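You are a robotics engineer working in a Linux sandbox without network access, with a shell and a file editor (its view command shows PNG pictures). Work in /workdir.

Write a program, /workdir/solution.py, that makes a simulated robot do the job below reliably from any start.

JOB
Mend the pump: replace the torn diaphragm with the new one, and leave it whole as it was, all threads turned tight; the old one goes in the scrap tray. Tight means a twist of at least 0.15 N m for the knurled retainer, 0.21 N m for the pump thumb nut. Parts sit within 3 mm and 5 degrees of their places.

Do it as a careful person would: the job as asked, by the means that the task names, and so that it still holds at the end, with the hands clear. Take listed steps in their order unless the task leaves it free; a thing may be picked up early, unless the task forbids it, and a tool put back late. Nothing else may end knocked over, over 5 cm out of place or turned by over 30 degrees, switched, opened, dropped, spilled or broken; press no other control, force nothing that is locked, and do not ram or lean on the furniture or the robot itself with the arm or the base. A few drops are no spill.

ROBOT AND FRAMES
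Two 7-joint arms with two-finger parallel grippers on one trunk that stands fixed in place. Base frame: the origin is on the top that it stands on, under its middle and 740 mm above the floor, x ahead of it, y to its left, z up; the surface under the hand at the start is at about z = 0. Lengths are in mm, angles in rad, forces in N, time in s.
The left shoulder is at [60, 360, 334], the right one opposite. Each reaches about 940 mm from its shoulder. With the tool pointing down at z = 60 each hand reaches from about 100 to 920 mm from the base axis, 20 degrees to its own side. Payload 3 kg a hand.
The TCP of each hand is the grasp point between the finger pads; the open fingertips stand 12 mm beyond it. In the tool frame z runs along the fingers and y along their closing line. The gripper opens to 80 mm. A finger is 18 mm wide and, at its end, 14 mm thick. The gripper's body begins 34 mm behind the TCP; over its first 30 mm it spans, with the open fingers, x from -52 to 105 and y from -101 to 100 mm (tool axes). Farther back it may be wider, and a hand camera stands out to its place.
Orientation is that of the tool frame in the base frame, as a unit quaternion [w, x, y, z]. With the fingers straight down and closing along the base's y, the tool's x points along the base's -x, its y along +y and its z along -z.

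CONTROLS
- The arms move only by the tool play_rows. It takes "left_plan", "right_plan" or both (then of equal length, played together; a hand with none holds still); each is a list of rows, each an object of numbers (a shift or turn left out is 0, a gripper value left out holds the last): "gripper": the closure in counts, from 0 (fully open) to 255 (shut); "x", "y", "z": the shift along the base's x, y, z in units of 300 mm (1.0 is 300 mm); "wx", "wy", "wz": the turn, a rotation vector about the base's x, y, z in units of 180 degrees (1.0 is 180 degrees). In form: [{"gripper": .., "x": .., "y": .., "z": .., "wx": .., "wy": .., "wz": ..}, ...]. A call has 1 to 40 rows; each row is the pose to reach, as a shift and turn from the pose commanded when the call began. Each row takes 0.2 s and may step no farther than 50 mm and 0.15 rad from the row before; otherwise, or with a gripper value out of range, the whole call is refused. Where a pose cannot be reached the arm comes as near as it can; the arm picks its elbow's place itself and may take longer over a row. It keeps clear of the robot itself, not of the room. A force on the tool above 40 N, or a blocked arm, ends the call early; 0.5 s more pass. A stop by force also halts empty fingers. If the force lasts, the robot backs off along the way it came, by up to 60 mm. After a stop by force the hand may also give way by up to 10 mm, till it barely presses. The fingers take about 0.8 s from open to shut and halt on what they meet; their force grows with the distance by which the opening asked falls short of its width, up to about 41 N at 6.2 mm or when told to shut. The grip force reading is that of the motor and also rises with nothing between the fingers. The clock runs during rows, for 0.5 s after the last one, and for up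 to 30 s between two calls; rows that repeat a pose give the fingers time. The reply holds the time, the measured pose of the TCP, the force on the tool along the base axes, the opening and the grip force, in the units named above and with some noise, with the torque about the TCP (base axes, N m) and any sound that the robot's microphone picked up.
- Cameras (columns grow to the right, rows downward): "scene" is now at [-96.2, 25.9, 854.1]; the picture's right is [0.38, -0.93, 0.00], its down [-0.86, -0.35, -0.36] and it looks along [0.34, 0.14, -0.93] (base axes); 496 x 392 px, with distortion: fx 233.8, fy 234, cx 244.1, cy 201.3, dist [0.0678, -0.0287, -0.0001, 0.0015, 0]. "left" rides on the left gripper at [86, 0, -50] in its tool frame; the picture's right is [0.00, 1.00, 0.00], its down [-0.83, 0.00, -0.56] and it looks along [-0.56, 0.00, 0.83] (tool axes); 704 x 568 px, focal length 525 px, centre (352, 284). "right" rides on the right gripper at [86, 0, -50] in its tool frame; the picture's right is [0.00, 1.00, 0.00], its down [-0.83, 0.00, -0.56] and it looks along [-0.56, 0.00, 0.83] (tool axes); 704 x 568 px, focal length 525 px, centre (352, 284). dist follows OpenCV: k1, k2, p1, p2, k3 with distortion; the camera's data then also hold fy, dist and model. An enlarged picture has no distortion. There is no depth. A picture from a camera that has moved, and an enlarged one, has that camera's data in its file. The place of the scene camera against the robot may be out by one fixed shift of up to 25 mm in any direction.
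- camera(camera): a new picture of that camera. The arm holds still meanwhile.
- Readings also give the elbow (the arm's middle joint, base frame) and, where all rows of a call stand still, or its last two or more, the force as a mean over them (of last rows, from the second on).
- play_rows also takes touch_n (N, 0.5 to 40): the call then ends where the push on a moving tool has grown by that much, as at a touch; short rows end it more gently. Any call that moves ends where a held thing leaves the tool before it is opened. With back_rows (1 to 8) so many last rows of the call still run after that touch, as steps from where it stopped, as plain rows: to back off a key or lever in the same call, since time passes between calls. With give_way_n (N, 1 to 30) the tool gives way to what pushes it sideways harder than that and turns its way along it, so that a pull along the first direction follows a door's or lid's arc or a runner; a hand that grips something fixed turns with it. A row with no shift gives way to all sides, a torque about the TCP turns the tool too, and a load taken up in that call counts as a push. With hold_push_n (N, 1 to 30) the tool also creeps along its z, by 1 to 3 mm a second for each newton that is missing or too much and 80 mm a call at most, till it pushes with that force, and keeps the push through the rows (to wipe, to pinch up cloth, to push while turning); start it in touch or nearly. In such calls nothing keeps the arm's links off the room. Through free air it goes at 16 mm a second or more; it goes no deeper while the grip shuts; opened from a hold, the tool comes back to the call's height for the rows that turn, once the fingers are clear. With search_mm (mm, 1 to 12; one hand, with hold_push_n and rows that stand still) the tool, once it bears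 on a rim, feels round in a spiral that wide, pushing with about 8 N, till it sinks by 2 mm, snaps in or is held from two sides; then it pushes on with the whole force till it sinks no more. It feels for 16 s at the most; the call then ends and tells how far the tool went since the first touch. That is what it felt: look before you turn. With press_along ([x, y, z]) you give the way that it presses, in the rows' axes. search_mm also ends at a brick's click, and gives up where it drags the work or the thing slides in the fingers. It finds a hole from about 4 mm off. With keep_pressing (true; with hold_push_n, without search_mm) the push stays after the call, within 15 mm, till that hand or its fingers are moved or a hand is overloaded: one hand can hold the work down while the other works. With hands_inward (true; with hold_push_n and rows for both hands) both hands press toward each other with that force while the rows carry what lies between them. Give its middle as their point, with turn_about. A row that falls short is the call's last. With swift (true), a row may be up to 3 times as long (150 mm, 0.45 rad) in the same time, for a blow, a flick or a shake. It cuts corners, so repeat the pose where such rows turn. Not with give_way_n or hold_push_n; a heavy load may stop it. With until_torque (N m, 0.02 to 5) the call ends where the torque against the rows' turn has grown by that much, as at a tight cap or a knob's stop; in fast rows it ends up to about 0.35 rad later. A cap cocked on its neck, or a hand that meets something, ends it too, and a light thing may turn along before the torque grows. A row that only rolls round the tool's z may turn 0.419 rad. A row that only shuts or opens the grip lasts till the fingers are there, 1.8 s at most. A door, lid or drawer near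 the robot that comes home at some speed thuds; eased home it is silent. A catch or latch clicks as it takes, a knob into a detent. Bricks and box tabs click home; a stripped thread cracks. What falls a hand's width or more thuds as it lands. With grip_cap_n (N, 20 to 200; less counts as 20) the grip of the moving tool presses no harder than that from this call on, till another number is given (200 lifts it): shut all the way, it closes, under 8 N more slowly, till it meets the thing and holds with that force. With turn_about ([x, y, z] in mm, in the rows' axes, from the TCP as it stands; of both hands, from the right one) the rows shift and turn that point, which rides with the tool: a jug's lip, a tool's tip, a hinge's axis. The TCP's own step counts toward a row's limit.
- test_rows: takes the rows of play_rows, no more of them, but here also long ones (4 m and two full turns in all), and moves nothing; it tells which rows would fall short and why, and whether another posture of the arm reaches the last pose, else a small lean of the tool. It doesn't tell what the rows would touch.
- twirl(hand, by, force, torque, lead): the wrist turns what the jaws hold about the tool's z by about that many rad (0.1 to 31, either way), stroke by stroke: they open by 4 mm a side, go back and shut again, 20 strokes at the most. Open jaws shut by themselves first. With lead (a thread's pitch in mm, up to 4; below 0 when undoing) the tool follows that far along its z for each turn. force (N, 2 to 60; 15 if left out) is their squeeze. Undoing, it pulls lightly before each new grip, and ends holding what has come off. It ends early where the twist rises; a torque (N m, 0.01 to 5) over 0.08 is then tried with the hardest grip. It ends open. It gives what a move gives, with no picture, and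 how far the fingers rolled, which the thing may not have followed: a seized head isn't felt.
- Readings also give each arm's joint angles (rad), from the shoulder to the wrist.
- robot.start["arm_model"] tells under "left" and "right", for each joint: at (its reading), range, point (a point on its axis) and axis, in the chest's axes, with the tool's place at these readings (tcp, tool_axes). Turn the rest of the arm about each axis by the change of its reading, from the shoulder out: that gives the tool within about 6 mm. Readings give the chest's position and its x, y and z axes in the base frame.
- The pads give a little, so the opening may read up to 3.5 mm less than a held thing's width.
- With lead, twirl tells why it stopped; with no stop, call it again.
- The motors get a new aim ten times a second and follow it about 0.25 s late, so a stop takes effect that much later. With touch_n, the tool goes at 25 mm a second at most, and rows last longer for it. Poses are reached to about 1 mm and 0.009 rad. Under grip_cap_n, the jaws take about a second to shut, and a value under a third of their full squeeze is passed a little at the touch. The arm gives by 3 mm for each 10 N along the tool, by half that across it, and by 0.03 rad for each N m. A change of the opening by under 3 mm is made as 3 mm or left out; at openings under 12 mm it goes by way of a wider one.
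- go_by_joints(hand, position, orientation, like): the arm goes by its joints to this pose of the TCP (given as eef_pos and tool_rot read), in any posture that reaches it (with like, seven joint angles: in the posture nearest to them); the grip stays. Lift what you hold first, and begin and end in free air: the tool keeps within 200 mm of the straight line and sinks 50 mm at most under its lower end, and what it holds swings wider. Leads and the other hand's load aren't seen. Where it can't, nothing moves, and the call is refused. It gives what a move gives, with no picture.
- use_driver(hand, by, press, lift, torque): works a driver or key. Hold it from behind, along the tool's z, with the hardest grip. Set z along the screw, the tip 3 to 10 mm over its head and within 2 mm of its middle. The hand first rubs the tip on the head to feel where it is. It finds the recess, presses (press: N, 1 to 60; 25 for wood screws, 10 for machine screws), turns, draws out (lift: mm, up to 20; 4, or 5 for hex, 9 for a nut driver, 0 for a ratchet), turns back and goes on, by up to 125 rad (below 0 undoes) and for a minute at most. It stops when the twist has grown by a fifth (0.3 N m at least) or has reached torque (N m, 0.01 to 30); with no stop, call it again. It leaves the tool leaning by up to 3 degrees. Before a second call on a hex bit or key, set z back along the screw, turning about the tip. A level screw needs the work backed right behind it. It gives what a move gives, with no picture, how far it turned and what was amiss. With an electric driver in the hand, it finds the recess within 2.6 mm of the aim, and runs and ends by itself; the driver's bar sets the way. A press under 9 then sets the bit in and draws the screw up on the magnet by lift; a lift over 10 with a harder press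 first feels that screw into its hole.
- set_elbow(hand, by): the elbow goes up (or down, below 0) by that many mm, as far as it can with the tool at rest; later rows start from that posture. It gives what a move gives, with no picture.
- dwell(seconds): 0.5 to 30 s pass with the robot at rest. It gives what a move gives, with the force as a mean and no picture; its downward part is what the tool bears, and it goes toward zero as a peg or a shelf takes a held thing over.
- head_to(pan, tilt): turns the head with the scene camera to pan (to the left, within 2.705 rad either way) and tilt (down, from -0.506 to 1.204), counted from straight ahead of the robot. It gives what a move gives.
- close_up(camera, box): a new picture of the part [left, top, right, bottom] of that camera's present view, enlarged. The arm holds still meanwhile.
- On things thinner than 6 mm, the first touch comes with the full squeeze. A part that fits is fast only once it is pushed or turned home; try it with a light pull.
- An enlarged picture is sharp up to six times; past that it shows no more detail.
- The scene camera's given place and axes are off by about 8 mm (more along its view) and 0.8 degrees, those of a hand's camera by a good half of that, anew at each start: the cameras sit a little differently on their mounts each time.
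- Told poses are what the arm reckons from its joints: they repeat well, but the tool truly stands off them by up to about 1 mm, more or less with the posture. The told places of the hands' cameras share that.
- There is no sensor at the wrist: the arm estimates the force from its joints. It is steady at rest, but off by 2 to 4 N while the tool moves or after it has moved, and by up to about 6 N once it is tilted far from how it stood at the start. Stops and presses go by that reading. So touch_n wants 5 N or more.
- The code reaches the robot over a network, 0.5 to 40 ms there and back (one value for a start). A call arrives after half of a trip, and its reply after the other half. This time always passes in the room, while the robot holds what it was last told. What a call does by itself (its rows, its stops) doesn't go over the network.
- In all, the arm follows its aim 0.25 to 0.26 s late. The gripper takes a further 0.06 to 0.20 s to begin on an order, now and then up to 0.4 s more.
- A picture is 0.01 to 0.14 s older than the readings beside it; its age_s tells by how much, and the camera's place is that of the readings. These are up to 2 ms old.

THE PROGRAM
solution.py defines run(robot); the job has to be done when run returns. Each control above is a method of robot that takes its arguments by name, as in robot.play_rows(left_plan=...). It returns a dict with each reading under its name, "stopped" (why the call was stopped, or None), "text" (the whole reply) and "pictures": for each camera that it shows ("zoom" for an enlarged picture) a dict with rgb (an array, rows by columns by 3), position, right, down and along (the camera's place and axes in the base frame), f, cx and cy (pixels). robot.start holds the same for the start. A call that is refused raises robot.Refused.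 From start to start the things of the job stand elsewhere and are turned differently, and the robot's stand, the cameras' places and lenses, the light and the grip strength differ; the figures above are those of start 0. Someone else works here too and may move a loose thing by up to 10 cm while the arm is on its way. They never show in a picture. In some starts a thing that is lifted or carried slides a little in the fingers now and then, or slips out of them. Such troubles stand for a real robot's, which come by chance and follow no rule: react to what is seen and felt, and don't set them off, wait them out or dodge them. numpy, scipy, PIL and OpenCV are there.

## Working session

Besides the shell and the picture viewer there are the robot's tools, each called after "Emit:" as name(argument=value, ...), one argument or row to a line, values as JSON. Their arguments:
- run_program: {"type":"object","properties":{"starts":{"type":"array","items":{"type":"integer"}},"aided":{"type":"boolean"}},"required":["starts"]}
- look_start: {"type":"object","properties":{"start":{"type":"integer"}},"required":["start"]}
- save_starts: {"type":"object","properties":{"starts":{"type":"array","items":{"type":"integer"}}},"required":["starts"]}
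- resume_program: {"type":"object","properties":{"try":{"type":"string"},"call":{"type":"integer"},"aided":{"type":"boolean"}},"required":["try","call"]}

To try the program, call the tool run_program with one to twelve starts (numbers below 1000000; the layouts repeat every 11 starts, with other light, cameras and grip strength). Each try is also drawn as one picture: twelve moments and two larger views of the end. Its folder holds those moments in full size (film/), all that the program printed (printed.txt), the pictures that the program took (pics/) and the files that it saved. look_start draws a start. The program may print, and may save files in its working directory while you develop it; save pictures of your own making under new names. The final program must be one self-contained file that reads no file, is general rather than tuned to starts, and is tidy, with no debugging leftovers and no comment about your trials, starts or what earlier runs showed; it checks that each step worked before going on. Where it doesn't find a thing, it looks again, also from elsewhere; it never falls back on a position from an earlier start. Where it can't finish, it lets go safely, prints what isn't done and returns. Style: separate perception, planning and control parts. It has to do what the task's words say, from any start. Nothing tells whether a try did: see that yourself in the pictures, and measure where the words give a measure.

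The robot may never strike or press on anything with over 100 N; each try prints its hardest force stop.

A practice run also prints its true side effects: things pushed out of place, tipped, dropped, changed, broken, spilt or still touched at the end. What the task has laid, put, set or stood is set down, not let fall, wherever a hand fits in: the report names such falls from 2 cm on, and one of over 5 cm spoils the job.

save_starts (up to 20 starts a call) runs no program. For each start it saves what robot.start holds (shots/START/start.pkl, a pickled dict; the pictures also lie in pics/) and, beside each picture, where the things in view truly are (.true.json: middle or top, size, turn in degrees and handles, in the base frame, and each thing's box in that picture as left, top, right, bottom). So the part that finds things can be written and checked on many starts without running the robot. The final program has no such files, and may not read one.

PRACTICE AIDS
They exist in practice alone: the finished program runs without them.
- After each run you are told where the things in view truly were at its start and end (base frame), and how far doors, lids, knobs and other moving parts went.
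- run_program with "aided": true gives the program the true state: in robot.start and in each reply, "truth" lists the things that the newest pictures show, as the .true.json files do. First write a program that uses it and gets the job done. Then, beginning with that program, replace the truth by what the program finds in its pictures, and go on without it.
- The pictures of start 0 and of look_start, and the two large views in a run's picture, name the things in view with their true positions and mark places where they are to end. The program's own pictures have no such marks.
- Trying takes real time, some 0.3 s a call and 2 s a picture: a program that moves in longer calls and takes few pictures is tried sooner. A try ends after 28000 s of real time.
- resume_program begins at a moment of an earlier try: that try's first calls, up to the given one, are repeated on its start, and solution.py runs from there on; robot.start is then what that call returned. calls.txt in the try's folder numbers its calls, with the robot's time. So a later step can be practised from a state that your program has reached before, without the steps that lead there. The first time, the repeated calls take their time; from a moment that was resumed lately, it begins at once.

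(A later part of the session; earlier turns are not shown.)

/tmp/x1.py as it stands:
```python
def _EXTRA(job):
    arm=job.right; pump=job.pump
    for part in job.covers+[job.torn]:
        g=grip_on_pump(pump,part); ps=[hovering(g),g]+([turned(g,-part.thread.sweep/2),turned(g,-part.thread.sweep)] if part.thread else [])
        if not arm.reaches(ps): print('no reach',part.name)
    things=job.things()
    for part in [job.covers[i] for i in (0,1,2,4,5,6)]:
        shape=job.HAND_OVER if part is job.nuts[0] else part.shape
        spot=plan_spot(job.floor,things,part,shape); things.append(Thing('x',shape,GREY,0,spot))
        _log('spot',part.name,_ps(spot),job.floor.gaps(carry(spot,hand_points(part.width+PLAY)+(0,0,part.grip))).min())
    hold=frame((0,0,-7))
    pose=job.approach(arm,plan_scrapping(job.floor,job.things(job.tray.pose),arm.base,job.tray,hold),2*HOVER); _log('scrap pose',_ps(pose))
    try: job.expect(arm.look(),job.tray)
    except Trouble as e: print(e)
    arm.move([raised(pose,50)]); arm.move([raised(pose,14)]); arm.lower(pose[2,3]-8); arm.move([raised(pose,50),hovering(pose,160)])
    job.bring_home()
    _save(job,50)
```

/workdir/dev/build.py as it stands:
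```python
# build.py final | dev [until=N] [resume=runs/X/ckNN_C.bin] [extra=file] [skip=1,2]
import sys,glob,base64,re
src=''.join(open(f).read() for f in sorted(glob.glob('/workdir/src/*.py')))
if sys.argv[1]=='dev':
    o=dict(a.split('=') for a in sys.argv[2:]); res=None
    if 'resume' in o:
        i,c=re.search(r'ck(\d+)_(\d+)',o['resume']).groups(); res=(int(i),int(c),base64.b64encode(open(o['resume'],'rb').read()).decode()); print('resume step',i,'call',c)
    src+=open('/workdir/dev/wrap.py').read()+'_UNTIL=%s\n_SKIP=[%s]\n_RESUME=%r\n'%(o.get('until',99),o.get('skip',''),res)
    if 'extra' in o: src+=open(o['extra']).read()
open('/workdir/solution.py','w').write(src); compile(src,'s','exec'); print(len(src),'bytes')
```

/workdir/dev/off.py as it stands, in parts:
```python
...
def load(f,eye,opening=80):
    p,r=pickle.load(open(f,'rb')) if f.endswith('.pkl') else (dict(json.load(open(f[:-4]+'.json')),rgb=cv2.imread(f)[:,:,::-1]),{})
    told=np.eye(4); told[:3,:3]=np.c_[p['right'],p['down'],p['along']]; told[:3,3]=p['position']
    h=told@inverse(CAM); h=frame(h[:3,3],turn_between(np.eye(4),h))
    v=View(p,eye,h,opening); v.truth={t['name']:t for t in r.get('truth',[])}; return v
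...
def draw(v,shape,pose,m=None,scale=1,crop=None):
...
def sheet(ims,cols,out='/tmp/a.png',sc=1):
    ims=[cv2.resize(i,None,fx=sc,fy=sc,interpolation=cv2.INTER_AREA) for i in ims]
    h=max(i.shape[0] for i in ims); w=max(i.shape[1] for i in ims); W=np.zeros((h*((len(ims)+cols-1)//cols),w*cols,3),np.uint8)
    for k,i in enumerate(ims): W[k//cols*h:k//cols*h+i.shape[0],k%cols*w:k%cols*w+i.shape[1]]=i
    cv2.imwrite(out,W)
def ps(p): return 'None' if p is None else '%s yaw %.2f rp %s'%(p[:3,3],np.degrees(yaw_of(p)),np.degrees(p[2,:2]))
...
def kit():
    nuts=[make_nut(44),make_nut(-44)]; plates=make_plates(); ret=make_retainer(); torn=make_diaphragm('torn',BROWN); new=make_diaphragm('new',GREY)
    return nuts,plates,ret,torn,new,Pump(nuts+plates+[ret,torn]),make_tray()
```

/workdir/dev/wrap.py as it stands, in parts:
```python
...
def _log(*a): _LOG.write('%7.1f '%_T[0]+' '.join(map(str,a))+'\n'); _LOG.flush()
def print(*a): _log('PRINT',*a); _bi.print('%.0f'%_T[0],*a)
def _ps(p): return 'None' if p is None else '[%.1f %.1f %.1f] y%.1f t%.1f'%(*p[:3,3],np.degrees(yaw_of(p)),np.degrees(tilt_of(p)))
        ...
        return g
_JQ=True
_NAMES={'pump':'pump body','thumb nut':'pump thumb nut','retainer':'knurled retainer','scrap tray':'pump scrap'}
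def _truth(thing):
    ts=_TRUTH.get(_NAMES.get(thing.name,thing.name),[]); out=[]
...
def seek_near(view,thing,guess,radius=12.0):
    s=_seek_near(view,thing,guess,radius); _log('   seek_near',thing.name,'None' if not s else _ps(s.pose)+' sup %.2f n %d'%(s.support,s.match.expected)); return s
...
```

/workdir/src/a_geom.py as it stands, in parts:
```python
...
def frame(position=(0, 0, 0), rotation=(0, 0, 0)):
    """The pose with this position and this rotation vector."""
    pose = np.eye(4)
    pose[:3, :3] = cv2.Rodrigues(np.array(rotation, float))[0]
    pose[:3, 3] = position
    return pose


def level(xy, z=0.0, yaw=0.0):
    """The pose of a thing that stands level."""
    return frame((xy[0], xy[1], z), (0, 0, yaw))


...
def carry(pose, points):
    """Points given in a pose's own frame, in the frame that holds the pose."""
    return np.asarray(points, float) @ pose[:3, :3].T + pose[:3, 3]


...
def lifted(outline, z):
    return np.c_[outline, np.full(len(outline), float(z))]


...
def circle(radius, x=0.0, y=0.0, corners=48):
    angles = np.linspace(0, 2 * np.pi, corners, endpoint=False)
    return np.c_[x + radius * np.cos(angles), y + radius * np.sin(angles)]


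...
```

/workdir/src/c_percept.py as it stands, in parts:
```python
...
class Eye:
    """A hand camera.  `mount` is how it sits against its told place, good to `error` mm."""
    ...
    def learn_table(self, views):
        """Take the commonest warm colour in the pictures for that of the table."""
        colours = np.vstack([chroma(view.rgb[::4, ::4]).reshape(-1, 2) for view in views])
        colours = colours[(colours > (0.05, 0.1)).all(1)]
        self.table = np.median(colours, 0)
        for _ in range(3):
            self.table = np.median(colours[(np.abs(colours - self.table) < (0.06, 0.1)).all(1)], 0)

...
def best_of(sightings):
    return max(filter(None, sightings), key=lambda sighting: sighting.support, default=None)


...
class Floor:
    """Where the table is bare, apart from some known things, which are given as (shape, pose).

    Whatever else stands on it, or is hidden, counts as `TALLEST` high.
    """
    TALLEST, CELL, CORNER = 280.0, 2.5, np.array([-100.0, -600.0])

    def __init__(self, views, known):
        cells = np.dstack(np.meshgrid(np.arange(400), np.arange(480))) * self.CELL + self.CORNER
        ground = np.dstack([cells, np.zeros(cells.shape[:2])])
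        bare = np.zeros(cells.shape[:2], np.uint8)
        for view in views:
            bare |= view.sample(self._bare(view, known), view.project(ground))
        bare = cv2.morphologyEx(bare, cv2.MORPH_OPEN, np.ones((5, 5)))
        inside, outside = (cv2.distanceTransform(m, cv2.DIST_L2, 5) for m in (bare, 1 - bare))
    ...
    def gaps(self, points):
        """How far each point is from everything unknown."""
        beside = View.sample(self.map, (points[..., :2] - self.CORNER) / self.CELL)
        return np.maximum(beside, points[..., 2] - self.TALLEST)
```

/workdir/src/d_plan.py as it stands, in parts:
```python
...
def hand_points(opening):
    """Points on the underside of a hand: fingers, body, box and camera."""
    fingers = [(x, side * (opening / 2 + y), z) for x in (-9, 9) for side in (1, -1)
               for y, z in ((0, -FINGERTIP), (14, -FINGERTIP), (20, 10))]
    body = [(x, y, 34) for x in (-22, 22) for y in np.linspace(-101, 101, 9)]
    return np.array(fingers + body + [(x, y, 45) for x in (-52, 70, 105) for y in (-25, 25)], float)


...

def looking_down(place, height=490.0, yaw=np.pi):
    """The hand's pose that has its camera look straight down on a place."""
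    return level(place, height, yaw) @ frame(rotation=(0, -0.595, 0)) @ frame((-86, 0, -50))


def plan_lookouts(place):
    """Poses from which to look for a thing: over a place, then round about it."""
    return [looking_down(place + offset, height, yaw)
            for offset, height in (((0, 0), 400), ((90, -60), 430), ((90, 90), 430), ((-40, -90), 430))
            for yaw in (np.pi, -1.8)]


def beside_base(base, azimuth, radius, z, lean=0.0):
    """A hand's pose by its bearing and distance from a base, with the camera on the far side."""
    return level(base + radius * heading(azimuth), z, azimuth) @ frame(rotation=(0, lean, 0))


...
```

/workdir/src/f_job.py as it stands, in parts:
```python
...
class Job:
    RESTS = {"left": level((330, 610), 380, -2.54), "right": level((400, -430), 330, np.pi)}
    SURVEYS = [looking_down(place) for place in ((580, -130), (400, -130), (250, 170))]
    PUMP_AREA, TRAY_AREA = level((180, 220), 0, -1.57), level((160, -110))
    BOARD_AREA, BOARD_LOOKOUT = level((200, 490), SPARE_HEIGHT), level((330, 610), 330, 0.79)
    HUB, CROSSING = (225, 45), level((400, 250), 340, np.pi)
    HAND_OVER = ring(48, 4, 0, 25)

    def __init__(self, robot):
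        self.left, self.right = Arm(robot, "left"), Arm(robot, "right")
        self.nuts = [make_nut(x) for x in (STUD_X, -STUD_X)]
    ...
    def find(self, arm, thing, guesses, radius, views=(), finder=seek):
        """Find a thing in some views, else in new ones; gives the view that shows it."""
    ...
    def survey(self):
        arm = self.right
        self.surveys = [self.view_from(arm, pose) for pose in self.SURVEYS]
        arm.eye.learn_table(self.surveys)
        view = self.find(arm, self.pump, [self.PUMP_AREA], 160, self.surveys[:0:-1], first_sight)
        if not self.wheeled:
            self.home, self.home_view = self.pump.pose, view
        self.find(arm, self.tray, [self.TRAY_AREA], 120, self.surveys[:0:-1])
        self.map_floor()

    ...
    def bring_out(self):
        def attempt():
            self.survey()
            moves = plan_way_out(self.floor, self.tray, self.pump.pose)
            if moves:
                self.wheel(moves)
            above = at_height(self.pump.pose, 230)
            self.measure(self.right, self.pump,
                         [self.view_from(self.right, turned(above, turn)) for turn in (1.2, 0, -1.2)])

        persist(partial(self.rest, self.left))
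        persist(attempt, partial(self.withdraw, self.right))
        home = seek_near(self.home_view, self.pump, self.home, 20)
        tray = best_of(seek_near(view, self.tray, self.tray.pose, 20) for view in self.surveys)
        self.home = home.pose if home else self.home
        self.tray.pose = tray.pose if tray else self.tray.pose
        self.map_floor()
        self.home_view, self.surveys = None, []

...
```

```bash
cd /workdir && sed -i "s/^def print(\*a): _log('PRINT',\*a); _bi.print('%.0f'%_T\[0\],\*a)/def print(*a): _log('PRINT',*a)/" dev/wrap.py && grep -n "def print" dev/wrap.py && for s in 0 3 8; do head -8 runs/023_start$s/log.txt | cut -c1-230; done; ls runs/023_start3/film
```

```text
7:def print(*a): _log('PRINT',*a)
    0.0 STEP 0 bring the pump within reach cpu 1
    2.4    #2 play l 8  [330.2 610.0 380.0] y-145.6 t0.2 F [1.2, -1.3, -1.5] Tz 0.06 w 80.1   
    2.4 survey
    4.9    #4 play r 8  [602.6 -86.9 409.6] y-179.5 t24.8 F [-1.9, 0.4, -0.7] Tz 0.05 w 80.1 stopped in row 7 (right hand): the force on the tool passed its limit at 40 N (the reading ['the right wrist leant on something, up to 53
    4.9 PRINT Trouble: the right arm did not get there: stopped in row 7 (right hand): the force on the tool passed its limit at 40 N (the readings are from after the stop); the commanded pose is now the measured one.
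    4.9 survey
    6.9    #6 play r 5  [588.8 -89.5 410.0] y-179.4 t25.5 F [-1.1, 0.0, -0.2] Tz 0.04 w 80.1 stopped in row 3 (right hand): the arm was blocked (hand on something outside); the comman ['the right wrist leant on something, up to 36
    6.9 PRINT Trouble: the right arm did not get there: stopped in row 3 (right hand): the arm was blocked (hand on something outside); the commanded pose is now the measured one.
    0.0 STEP 0 bring the pump within reach cpu 0
    2.3    #2 play l 8  [330.4 609.9 379.8] y-145.4 t0.1 F [-0.3, -0.3, -2.0] Tz -0.1 w 79.9   
    2.3 survey
    5.1    #4 play r 8  [581.4 -101.6 404.0] y-179.5 t27.7 F [1.2, 1.3, -1.3] Tz -0.02 w 79.9 stopped in row 7 (right hand): the arm was blocked (hand on something outside); the comman ['the right wrist leant on something, up to 2
    5.1 PRINT Trouble: the right arm did not get there: stopped in row 7 (right hand): the arm was blocked (hand on something outside); the commanded pose is now the measured one.
    5.1 survey
    7.4    #6 play r 5  [575.0 -107.2 406.0] y-179.4 t29.1 F [1.3, 1.2, -1.4] Tz 0.11 w 79.9 stopped in row 3 (right hand): the arm was blocked (hand on something outside); the comman ['the right wrist leant on something, up to 19
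    7.4 PRINT Trouble: the right arm did not get there: stopped in row 3 (right hand): the arm was blocked (hand on something outside); the commanded pose is now the measured one.
    0.0 STEP 0 bring the pump within reach cpu 0
    2.5    #2 play l 9  [329.6 610.0 379.4] y-145.7 t0.1 F [0.9, -0.4, 1.2] Tz 0.02 w 80.1   
    2.5 survey
    4.8    #4 play r 8  [592.8 -106.5 403.7] y-179.5 t27.5 F [0.4, 1.0, 1.5] Tz 0.1 w 80.1 stopped in row 7 (right hand): the force on the tool passed its limit at 40 N (the reading ['the right wrist leant on something, up to 80 N
    4.8 PRINT Trouble: the right arm did not get there: stopped in row 7 (right hand): the force on the tool passed its limit at 40 N (the readings are from after the stop); the commanded pose is now the measured one.
    4.8 survey
    5.9    #6 play r 4  [592.1 -106.3 404.2] y-179.4 t27.7 F [0.3, 0.7, 1.6] Tz 0.04 w 80.1 stopped in row 2 (right hand): the arm was blocked (hand on something outside); the comman ['the right wrist leant on something, up to 38 
    5.9 PRINT Trouble: the right arm did not get there: stopped in row 2 (right hand): the arm was blocked (hand on something outside); the commanded pose is now the measured one.
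00_0s.png
01_0s.png
02_5s.png
03_5s.png
04_5s.png
05_5s.png
06_10s.png
07_10s.png
08_10s.png
09_10s.png
10_14s.png
11_14s.png
```

View /workdir/runs/023_start3/film.png

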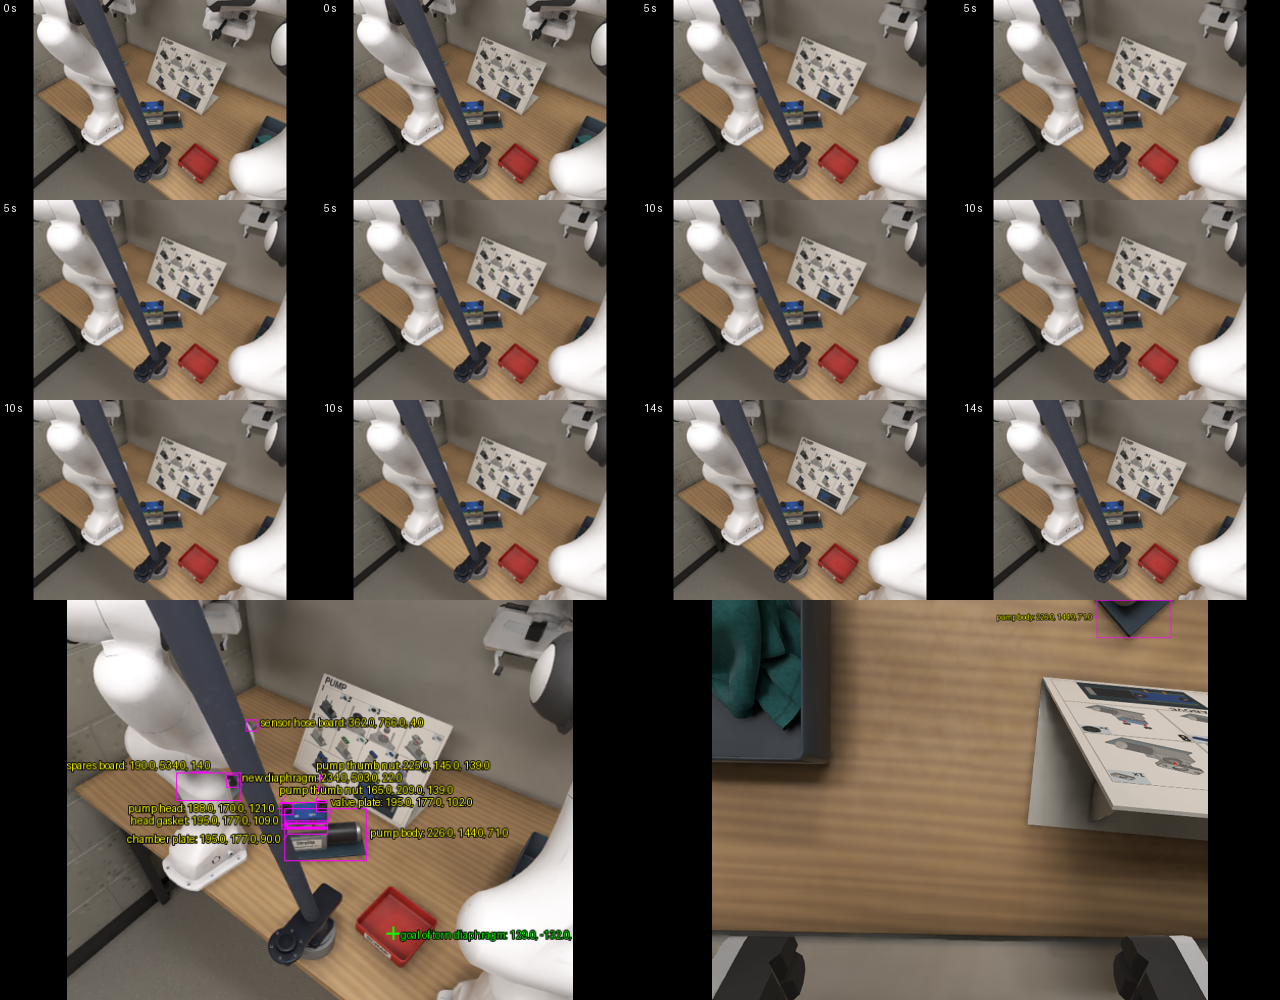

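```bash
cd /workdir && cat > dev/ed.py <<'EOF'
def edit(p,*pairs):
    p='/workdir/'+p; s=open(p).read()
    for a,b in pairs:
        assert s.count(a)>=1,(p,a)
        s=s.replace(a,b)
    open(p,'w').write(s)
def between(p,a,b,new):
    p='/workdir/'+p; s=open(p).read(); i=s.index(a); j=s.index(b,i) if b else len(s); open(p,'w').write(s[:i]+new+s[j:])
EOF
python3 - <<'EOF'
exec(open('/workdir/dev/ed.py').read())
edit('src/c_percept.py',
('''    TALLEST, CELL, CORNER = 280.0, 2.5, np.array([-100.0, -600.0])
''','''    TALLEST, WALLS = 280.0, np.array([740.0, 875.0])
    CELL, CORNER = 2.5, np.array([-100.0, -600.0])
'''),
('''        """How far each point is from everything unknown."""''','''        """How far each point is from the walls and from everything unknown."""'''),
('''        return np.maximum(beside, points[..., 2] - self.TALLEST)''','''        return np.minimum(np.maximum(beside, points[..., 2] - self.TALLEST),
                          (self.WALLS - points[..., :2]).min(-1))'''))
edit('src/d_plan.py',
('''    """Points on the underside of a hand: fingers, body, box and camera."""''','''    """Points on the outside of a hand: fingers, body, box and camera, wrist."""'''),
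('''    return np.array(fingers + body + [(x, y, 45) for x in (-52, 70, 105) for y in (-25, 25)], float)''',
'''    mounted = [(x, y, 45) for x in (-52, 70, 105) for y in (-25, 25)]
    return np.vstack([fingers, body, mounted, lifted(circle(60, corners=6), 330)])'''))
between('src/d_plan.py','def looking_down','def beside_base','''def looking_at(place, reach, yaw=np.pi, lean=0.595):
    """The hand's pose that aims its camera at a place; at the usual lean, from straight above."""
    camera = np.array([86.0, 0.0, 50.0]) - reach * np.array([0.561, 0.0, 0.828])
    return level(place, 0, yaw) @ frame(rotation=(0, -lean, 0)) @ frame(-camera)


def plan_lookouts(floor, place):
    """Poses from which to look for a thing: aimed at a place, then round about it."""
    poses = [looking_at(place + offset, 445, yaw, lean)
             for offset in ((0, 0), (80, 80), (80, -80), (-80, 0))
             for yaw, lean in ((np.pi, 0.595), (-1.8, 0.45), (np.pi, 0.0), (1.2, 0.2))]
    return [pose for pose in poses if floor.gaps(carry(pose, hand_points(80))).min() > 10]


''')
edit('src/f_job.py',
('SURVEYS = [looking_down(place) for place in ((580, -130), (400, -130), (250, 170))]','SURVEYS = [level((470, -130), 400, np.pi), looking_at((390, -130), 490), looking_at((250, 170), 490)]'),
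('plan_lookouts(place)','plan_lookouts(self.floor, place)'))
EOF
python3 dev/mock.py 0 | tail -2; python3 - <<'EOF'
exec(open('/workdir/dev/off.py').read())
for p in (looking_at((390,-130),490),looking_at((250,170),490)): print(ps(p),carry(p,hand_points(80)).max(0))
for pl in ((300,-100),(560,-100),(200,120),(200,490)): print(pl,[np.round(p[:3,3]).tolist() for p in plan_lookouts(Floor([],[]),np.array(pl))][:5])
EOF
python3 dev/build.py dev until=1 extra=/tmp/x1.py
```

```text
put the pump back in its place                t 1170 calls 482 cpu 0.2 [293. 170. 400.]
1174.6000000001013 59
[ 432.96 -130.    400.46] yaw 180.00 rp [32.11  0.  ] [667.61 -29.   707.38]
[292.96 170.   400.46] yaw 180.00 rp [32.11  0.  ] [527.61 271.   707.38]
(300, -100) [[343.0, -100.0, 355.0], [298.0, -109.0, 358.0], [136.0, -100.0, 318.0], [335.0, -9.0, 345.0], [423.0, -20.0, 355.0]]
(560, -100) [[558.0, -109.0, 358.0], [396.0, -100.0, 318.0], [595.0, -9.0, 345.0], [476.0, -20.0, 318.0], [476.0, -180.0, 318.0]]
(200, 120) [[243.0, 120.0, 355.0], [198.0, 111.0, 358.0], [36.0, 120.0, 318.0], [235.0, 211.0, 345.0], [323.0, 200.0, 355.0]]
(200, 490) [[243.0, 490.0, 355.0], [198.0, 481.0, 358.0], [36.0, 490.0, 318.0], [235.0, 581.0, 345.0], [323.0, 570.0, 355.0]]
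79158 bytes
```

Emit:
run_program(
  starts=[3],
  aided=true,
)

```text
start 3: the program ran to its end; ended at 116 s after 71 calls; force stops 0; side effects: none; picture: runs/024_start3/film.png
truly, at the start (base frame, mm): pump body middle [226.0, 144.0, 71.0], turned -47.0 degrees; new diaphragm middle [234.0, 503.0, 22.0], turned -76.0 degrees; chamber plate middle [195.0, 177.0, 90.0], turned -47.0 degrees; valve plate middle [195.0, 177.0, 102.0], turned -47.0 degrees; head gasket middle [195.0, 177.0, 109.0], turned -47.0 degrees; pump head middle [188.0, 170.0, 121.0], turned -47.0 degrees; pump thumb nut middle [165.0, 209.0, 139.0], turned -47.0 degrees; pump thumb nut middle [225.0, 145.0, 139.0], turned -47.0 degrees; pump scrap top [129.0, -132.0, 4.0], turned -97.0 degrees; pump leaflet middle [505.0, 194.0, 133.0], turned -94.0 degrees; blue hose plug middle [388.0, 692.0, 15.0], turned -177.0 degrees; blue hose plug middle [426.0, 692.0, 15.0], turned -179.0 degrees; green hose plug middle [460.0, 692.0, 15.0], turned -179.0 degrees; green hose plug middle [498.0, 692.0, 15.0], turned 0.0 degrees; spares board middle [190.0, 534.0, 14.0], turned -76.0 degrees
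truly, at the end (base frame, mm): pump body middle [227.0, 143.0, 71.0], turned -47.0 degrees; new diaphragm middle [234.0, 503.0, 22.0], turned -76.0 degrees; chamber plate middle [196.0, 175.0, 90.0], turned -47.0 degrees; valve plate middle [196.0, 175.0, 102.0], turned -47.0 degrees; head gasket middle [196.0, 175.0, 109.0], turned -47.0 degrees; pump head middle [188.0, 169.0, 121.0], turned -47.0 degrees; pump thumb nut middle [165.0, 207.0, 139.0], turned -47.0 degrees; pump thumb nut middle [226.0, 143.0, 139.0], turned -47.0 degrees; pump scrap top [132.0, -132.0, 4.0], turned -97.0 degrees; blue hose plug middle [388.0, 692.0, 15.0], turned -177.0 degrees; pump leaflet middle [505.0, 194.0, 133.0], turned -94.0 degrees; blue hose plug middle [426.0, 692.0, 15.0], turned -179.0 degrees; green hose plug middle [460.0, 692.0, 15.0], turned -179.0 degrees; spares board middle [190.0, 534.0, 14.0], turned -76.0 degrees; sensor hose board middle [362.0, 766.0, 4.0], turned -90.0 degrees; green hose plug middle [498.0, 692.0, 15.0], turned 0.0 degrees
```

```bash
cd /workdir; cut -c1-175 runs/024_start3/log.txt | grep -v "camera\|seek_near.*None"; head -5 runs/024_start3/calls.txt | cut -c1-200;  tail -2 runs/024_start3/calls.txt | cut -c1-200; ls runs/024_start3
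```

```text
    0.0 STEP 0 bring the pump within reach cpu 1
    2.4    #2 play l 8  [329.9 609.9 379.7] y-145.7 t0.1 F [-0.1, 0.0, -2.0] Tz -0.08 w 79.9   
    2.4 survey
    4.4    #4 play r 7  [470.1 -129.6 399.6] y-179.9 t0.0 F [0.8, 0.7, -1.0] Tz 0.03 w 79.9   
    6.8    #7 play r 8  [433.2 -130.0 401.1] y-179.9 t34.0 F [1.3, 1.1, -1.5] Tz -0.06 w 79.9   
    9.7    #10 play r 11  [292.8 170.3 400.5] y-179.9 t34.0 F [0.8, 1.0, 0.0] Tz -0.04 w 79.9   
    9.7    seek_near pump [199.6 176.2 0.0] y-46.7 t0.0 sup 0.66 n 499
    9.7    seek_near pump [203.1 174.4 0.0] y133.3 t0.0 sup 0.48 n 524
    9.7    seek_near pump [199.3 176.6 0.0] y-46.7 t0.0 sup 0.69 n 499
    9.7    seek_near pump [199.7 176.0 0.0] y133.1 t0.0 sup 0.50 n 506
    9.7    seek_near pump [197.6 176.8 0.0] y-46.8 t0.0 sup 0.85 n 500
    9.7    seek_near pump [197.6 176.8 0.0] y133.1 t0.0 sup 0.67 n 509
    9.7    seek_near pump [197.6 176.8 0.0] y-46.8 t0.0 sup 0.85 n 500
    9.7    seek_near pump [197.6 176.8 0.0] y133.1 t0.0 sup 0.67 n 509
    9.7    seek_near pump [195.4 176.3 0.0] y-47.4 t0.0 sup 0.52 n 501
    9.7    seek_near pump [193.4 177.4 0.0] y133.3 t0.0 sup 0.47 n 511
    9.7    seek_near pump [195.3 176.3 0.0] y-47.4 t0.0 sup 0.53 n 501
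    9.7    seek_near pump [195.8 176.9 0.0] y-46.8 t0.0 sup 0.85 n 500
    9.7    seek_near pump [195.8 176.9 0.0] y133.2 t0.0 sup 0.66 n 510
    9.7    seek_near pump [195.9 176.9 0.0] y-46.8 t0.0 sup 0.85 n 500
    9.7    seek_near pump [195.8 176.9 0.0] y133.2 t0.0 sup 0.66 n 510
    9.7  find pump [196.3 176.4 0.0] y-46.8 t0.0 TRUTH [195.3 176.9 0.0] y-47 t0 [ 0.  -0.   6.9]
    9.7    seek_near scrap tray [137.1 -118.3 0.0] y-6.7 t0.0 sup 0.52 n 157
    9.7    seek_near scrap tray [138.0 -117.8 0.0] y-6.7 t0.0 sup 0.51 n 158
    9.7  find scrap tray [137.1 -118.3 0.0] y-6.7 t0.0 TRUTH [129.0 -132.0 0] y-97 tNone [ 0.  -0.   6.9]
    9.7 wheel
   25.2    #13 play r 21  [228.1 50.6 194.7] y-53.0 t1.3 F [0.3, 1.3, 0.7] Tz 0.07 w 79.9   [0.852, -0.082, 0.339, 2.56, 0.012, 0.672, -1.037]
   26.3    #14 play r 3  [224.9 44.8 185.1] y-46.8 t0.1 F [1.3, -0.9, -0.5] Tz 0.19 w 79.9   
   27.1    #16 play r 1  [224.9 44.8 185.0] y-46.8 t0.1 F [1.4, -0.9, -0.5] Tz 0.16 w 79.9   
   28.6    #17 play r 5  [281.7 85.6 175.1] y-46.8 t0.1 F [1.0, 1.6, -0.6] Tz -0.06 w 79.9   
   30.4    #18 play r 6  [281.4 85.2 85.6] y-46.8 t0.1 F [2.2, -0.3, -1.5] Tz 0.05 w 79.9   
   35.7    #19 play r 24 t [281.6 85.3 38.0] y-46.8 t0.3 F [1.1, 0.2, -0.2] Tz 0.17 w 79.9   
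   37.4    #20 play r 1  [281.1 84.8 37.9] y-46.8 t0.3 F [-1.0, -2.3, -0.1] Tz -0.06 w 54.8   
   38.7    #21 play r 4  [280.2 85.5 44.1] y-46.9 t0.6 F [-0.5, 5.4, -15.9] Tz -0.16 w 54.8   
   42.1    #22 play r 14  [276.2 -3.2 50.3] y-61.1 t0.7 F [-2.8, 8.4, -17.0] Tz -0.05 w 54.8   [0.857, 0.283, 0.134, 2.648, -0.134, 0.209, -0.958]
   43.4    #23 play r 4  [277.7 -5.4 38.8] y-60.9 t0.5 F [0.0, 2.5, -13.5] Tz 0.3 w 54.8   
   44.7    #24 play r 2  [278.4 -6.1 39.0] y-61.0 t0.0 F [1.5, 0.5, -0.2] Tz -0.08 w 79.5   
   47.3    #25 play r 10  [224.0 45.0 185.1] y-61.0 t0.1 F [1.6, -0.8, -1.7] Tz -0.05 w 79.5   
   50.3    #27 play r 12  [217.8 103.4 230.2] y7.7 t0.3 F [1.2, -0.4, -1.1] Tz -0.05 w 79.5   
   53.3    #30 play r 12  [218.2 103.6 230.0] y-61.1 t0.2 F [0.9, 0.2, -0.3] Tz -0.19 w 79.5   
   56.4    #33 play r 12  [218.2 103.7 229.7] y-129.9 t0.1 F [0.8, 0.8, -1.2] Tz 0.0 w 79.5   
   56.4    seek_near pump [215.1 104.3 0.0] y-60.9 t0.0 sup 0.76 n 414
   56.4    seek_near pump [216.3 105.3 0.0] y-60.8 t0.0 sup 0.70 n 413
   56.4    seek_near pump [217.5 104.9 0.0] y-60.8 t0.0 sup 0.72 n 398
   56.4  measure pump [216.4 104.1 0.0] y-60.8 t0.0 TRUTH [217.2 105.4 0.0] y-61 t0 [ 0.5 -1.   6.2]
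   56.4    seek_near pump [195.1 176.5 0.0] y-46.7 t0.0 sup 0.87 n 501
   56.4    seek_near scrap tray [127.5 -133.1 0.0] y-6.6 t0.0 sup 0.62 n 110
   56.4    seek_near scrap tray [137.2 -118.2 0.0] y-6.6 t0.0 sup 0.51 n 158
   56.4 spot thumb nut [288.0 -100.0 0.0] y-90.0 t0.0 65.28453063964844
   56.4 spot thumb nut [344.0 -160.0 0.0] y-72.8 t0.0 26.56662368774414
   56.4 spot pump head [400.0 -120.0 0.0] y-90.0 t0.0 57.96875
   56.4 spot valve plate [488.0 -170.0 0.0] y-90.0 t0.0 22.085155487060547
   56.4 spot chamber plate [568.0 -100.0 0.0] y-90.0 t0.0 29.537796020507812
   56.4 spot retainer [480.0 -90.0 0.0] y-90.0 t0.0 22.96875
   70.0    #44 play r 9  [146.4 -67.2 169.3] y-106.9 t20.7 F [2.6, 1.5, -0.2] Tz -0.04 w 79.5   
   70.0 scrap pose [130.9 -121.6 19.7] y-106.6 t20.6
   70.0    seek_near scrap tray [126.9 -135.1 0.0] y-6.8 t0.0 sup 0.71 n 110
   70.0  expect scrap tray [126.9 -135.1 0.0] y-6.8 t0.0 TRUTH [129.0 -132.0 0] y-97 tNone 
   72.0    #46 play r 7  [131.0 -122.0 70.4] y-106.7 t20.7 F [1.6, 1.2, 0.5] Tz 0.14 w 79.5   
   73.2    #47 play r 3  [130.5 -121.8 33.7] y-106.7 t20.7 F [1.2, 0.9, 0.3] Tz -0.03 w 79.5   
   75.5    #48 play r 11 t [130.9 -120.8 21.0] y-106.8 t20.7 F [2.5, 0.1, -0.9] Tz -0.07 w 79.5 stopped in row 9 (right hand): the force on the tool changed by as much as was 
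   76.2    #49 play r 1  [131.1 -121.5 20.2] y-106.8 t20.6 F [1.5, 0.4, 2.0] Tz -0.07 w 78.8   
   78.7    #50 play r 10  [147.3 -67.3 169.5] y-106.7 t20.7 F [0.5, 0.8, -0.8] Tz -0.11 w 79.5   
   82.1    #52 play r 14  [293.6 169.7 400.4] y-179.8 t33.9 F [0.7, 1.4, 0.5] Tz -0.02 w 79.5   [0.791, 0.258, 0.222, 1.58, 0.438, 1.641, 0.967]
   82.1    seek_near pump [217.0 104.7 0.0] y-60.8 t0.0 sup 0.85 n 576
   82.1    seek_near pump [217.0 104.7 0.0] y119.2 t0.0 sup 0.68 n 548
   82.1    seek_near pump [217.0 104.7 0.0] y-60.7 t0.0 sup 0.85 n 576
   82.1    seek_near pump [217.0 104.7 0.0] y119.2 t0.0 sup 0.68 n 548
   82.1  find pump [217.0 104.7 0.0] y-60.8 t0.0 TRUTH [217.2 105.4 0.0] y-61 t0 [ 0.5 -1.   6.2]
   82.1 wheel
   87.9    #55 play r 21  [225.1 45.3 185.4] y-60.7 t0.3 F [2.5, 0.9, -0.6] Tz -0.02 w 79.5   [0.864, -0.082, 0.325, 2.595, 0.038, 0.621, -0.925]
   88.8    #56 play r 2  [225.2 45.2 185.2] y-60.8 t0.3 F [2.4, 1.0, -0.6] Tz -0.02 w 79.5   
   89.6    #58 play r 1  [225.2 45.2 185.2] y-60.9 t0.3 F [2.4, 1.0, -0.6] Tz 0.0 w 79.5   
   91.1    #59 play r 5  [278.0 -4.8 174.8] y-60.8 t0.3 F [1.8, -0.2, 0.4] Tz 0.03 w 79.5   
   92.8    #60 play r 6  [277.6 -4.7 86.1] y-60.8 t0.3 F [1.2, 0.0, -1.7] Tz 0.1 w 79.5   
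   98.2    #61 play r 24 t [277.8 -4.1 37.8] y-60.8 t0.3 F [0.3, 0.5, -0.9] Tz -0.03 w 79.5   
   99.9    #62 play r 1  [277.3 -4.4 37.6] y-60.9 t0.3 F [-2.6, -1.6, -0.9] Tz -0.13 w 53.6   
  101.2    #63 play r 4  [276.6 -3.5 43.5] y-60.9 t0.2 F [-1.6, 7.6, -19.4] Tz -0.27 w 53.6   
  104.7    #64 play r 15  [279.8 84.9 45.2] y-46.7 t0.6 F [-1.3, 0.1, -14.3] Tz 0.02 w 53.6   [0.915, 0.431, 0.168, 2.377, -0.199, 0.354, -1.073]
  106.1    #65 play r 4  [281.0 84.4 39.3] y-46.7 t0.3 F [0.7, -5.8, 0.5] Tz 0.24 w 53.6   
  107.4    #66 play r 2  [280.8 86.0 39.7] y-46.7 t0.1 F [1.1, 1.0, -0.9] Tz 0.03 w 79.9   
  109.9    #67 play r 10  [225.2 44.7 184.8] y-46.7 t0.1 F [1.5, 0.6, -2.4] Tz 0.06 w 79.9   
  114.8    #69 play r 21  [290.4 164.2 390.2] y-173.9 t32.4 F [1.8, 0.8, -0.4] Tz -0.08 w 79.9   [0.754, 0.267, 0.283, 1.585, 0.374, 1.649, 0.897]
  115.9    #70 play r 3  [292.9 170.5 400.6] y179.9 t34.1 F [1.3, 1.3, -0.5] Tz 0.0 w 79.9   
  115.9    seek_near pump [195.3 175.2 -0.0] y-46.3 t0.0 sup 0.84 n 501
  115.9    seek_near pump [195.3 175.3 0.0] y133.7 t0.0 sup 0.66 n 508
  115.9    seek_near pump [195.3 175.2 -0.0] y-46.3 t0.0 sup 0.84 n 501
  115.9    seek_near pump [195.3 175.3 0.0] y133.7 t0.0 sup 0.67 n 508
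  115.9  find pump [195.3 175.2 -0.0] y-46.3 t0.0 TRUTH [196.3 175.9 0.0] y-47 t0 [ 0.5 -1.   6.2]
  115.9 END cpu 25
1 0.2 s test_rows
2 2.4 s play_rows
3 2.5 s test_rows
4 4.4 s play_rows
5 4.5 s camera
70 115.9 s play_rows
71 115.9 s camera
calls.txt
ck50_71.bin
film
film.png
log.txt
pics
printed.txt
solution.py
```

```bash
cd /workdir && ls runs/024_start3/pics | head -30 && sed -i "s/torn=make_diaphragm('torn',BROWN); new=make_diaphragm('new',GREY)/torn=make_diaphragm('torn',BROWN,nuts[0]); new=make_diaphragm('new',GREY,nuts[0])/" dev/off.py && python3 - <<'EOF'
exec(open('/workdir/dev/off.py').read())
nuts,plates,ret,torn,new,pump,tray=kit(); eye=Eye(); eye.mount=frame((0.5,-1,6.2)); eye.error=0.8
fs=sorted(glob.glob('runs/024_start3/pics/*right.png')); print(fs)
V=[load(f,eye) for f in fs]; eye.learn_table(V[:3])
P=level((129,-132),0,np.radians(-97))
sheet([draw(v,tray.shape,P) for v in (V[0],V[1],V[2],V[6])],2)
EOF
```

```text
000_left.json
000_left.png
000_right.json
000_right.png
000_scene.json
000_scene.png
005_right.json
005_right.png
009_right.json
009_right.png
012_right.json
012_right.png
034_right.json
034_right.png
038_right.json
038_right.png
041_right.json
041_right.png
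054_right.json
054_right.png
064_right.json
064_right.png
086_right.json
086_right.png
['runs/024_start3/pics/000_right.png', 'runs/024_start3/pics/005_right.png', 'runs/024_start3/pics/009_right.png', 'runs/024_start3/pics/012_right.png', 'runs/024_start3/pics/034_right.png', 'runs/024_start3/pics/038_right.png', 'runs/024_start3/pics/041_right.png', 'runs/024_start3/pics/054_right.png', 'runs/024_start3/pics/064_right.png', 'runs/024_start3/pics/086_right.png']
```

```bash
cd /workdir && python3 - <<'EOF'
exec(open('/workdir/dev/off.py').read())
nuts,plates,ret,torn,new,pump,tray=kit(); eye=Eye(); eye.mount=frame((0.5,-1,6.2)); eye.error=0.8
fs=sorted(glob.glob('runs/024_start3/pics/*right.png'))[1:]
V=[load(f,eye) for f in fs]; eye.learn_table(V[:3])
P=level((129,-132),0,np.radians(-97))
sheet([draw(v,tray.shape,P) for v in (V[0],V[1],V[2],V[6])],2)
EOF
```

```text
(no output)
```

View /tmp/a.png

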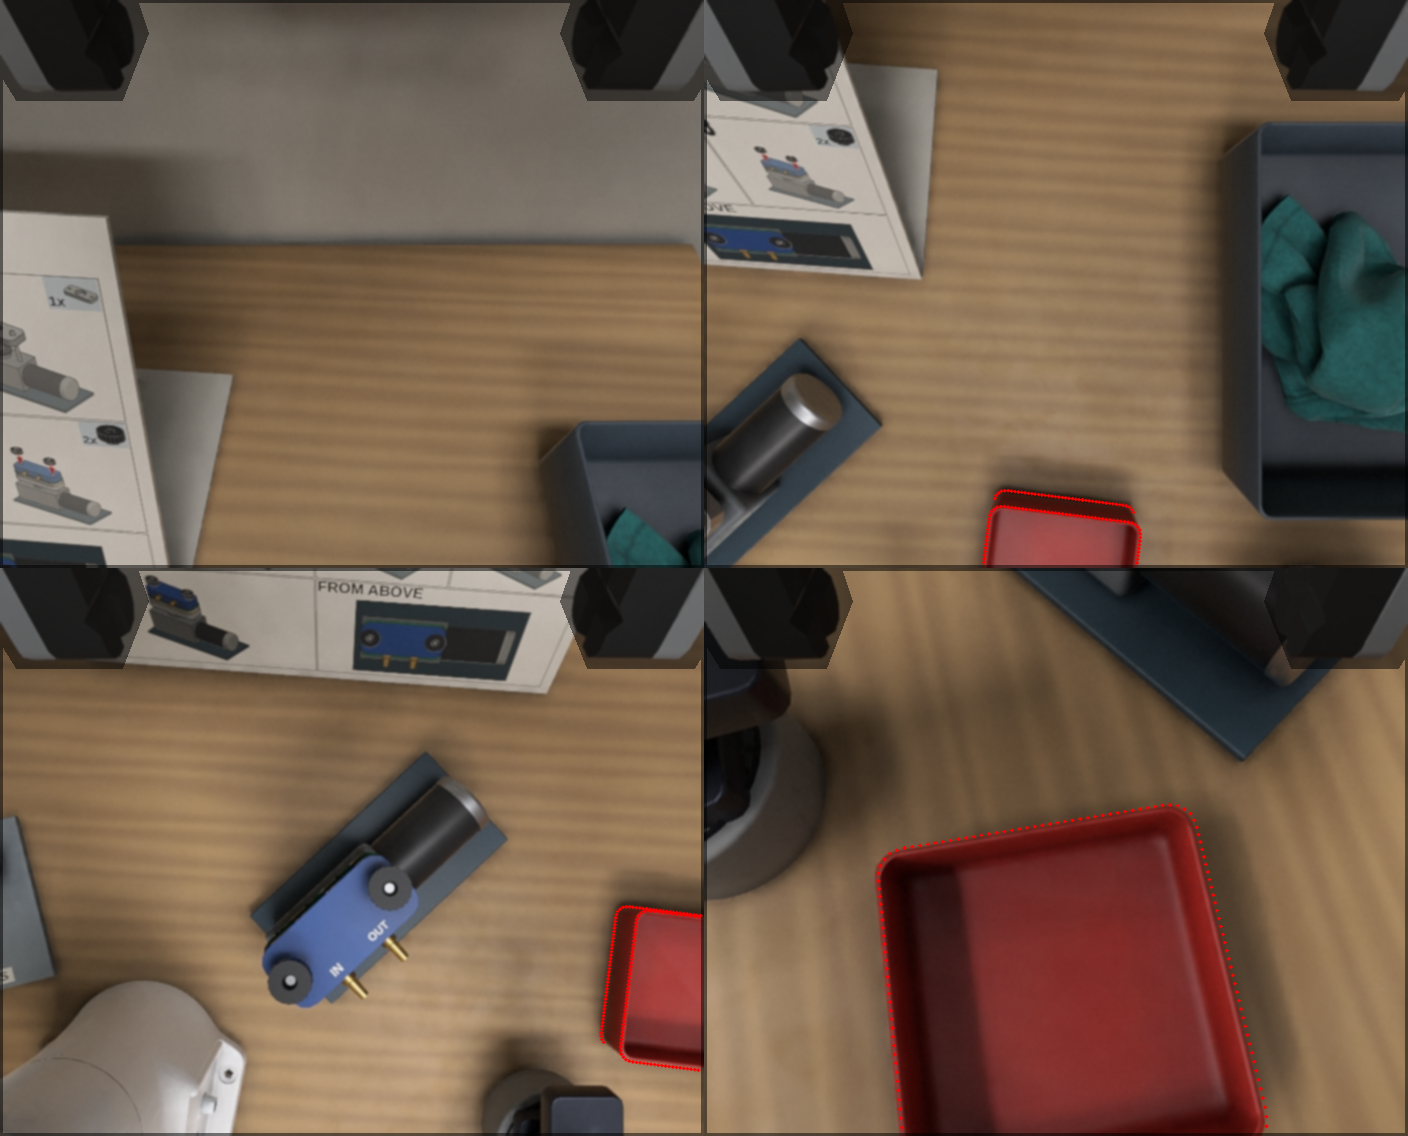

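```bash
cd /workdir && python3 - <<'EOF'
exec(open('/workdir/dev/ed.py').read())
edit('src/f_job.py',('looking_at((390, -130), 490)','looking_at((300, -120), 490)'),
('self.find(arm, self.tray, [self.TRAY_AREA], 120, self.surveys[:0:-1])','self.find(arm, self.tray, [self.TRAY_AREA], 120, self.surveys[1:])'),
('tray = best_of(seek_near(view, self.tray, self.tray.pose, 20) for view in self.surveys)','tray = seek_near(self.surveys[1], self.tray, self.tray.pose, 20)'))
edit('dev/wrap.py',('_JQ=True\n','_JQ=True\npersist.__defaults__=(None,4)\n'))
EOF
python3 dev/build.py dev
```

```text
78097 bytes
```

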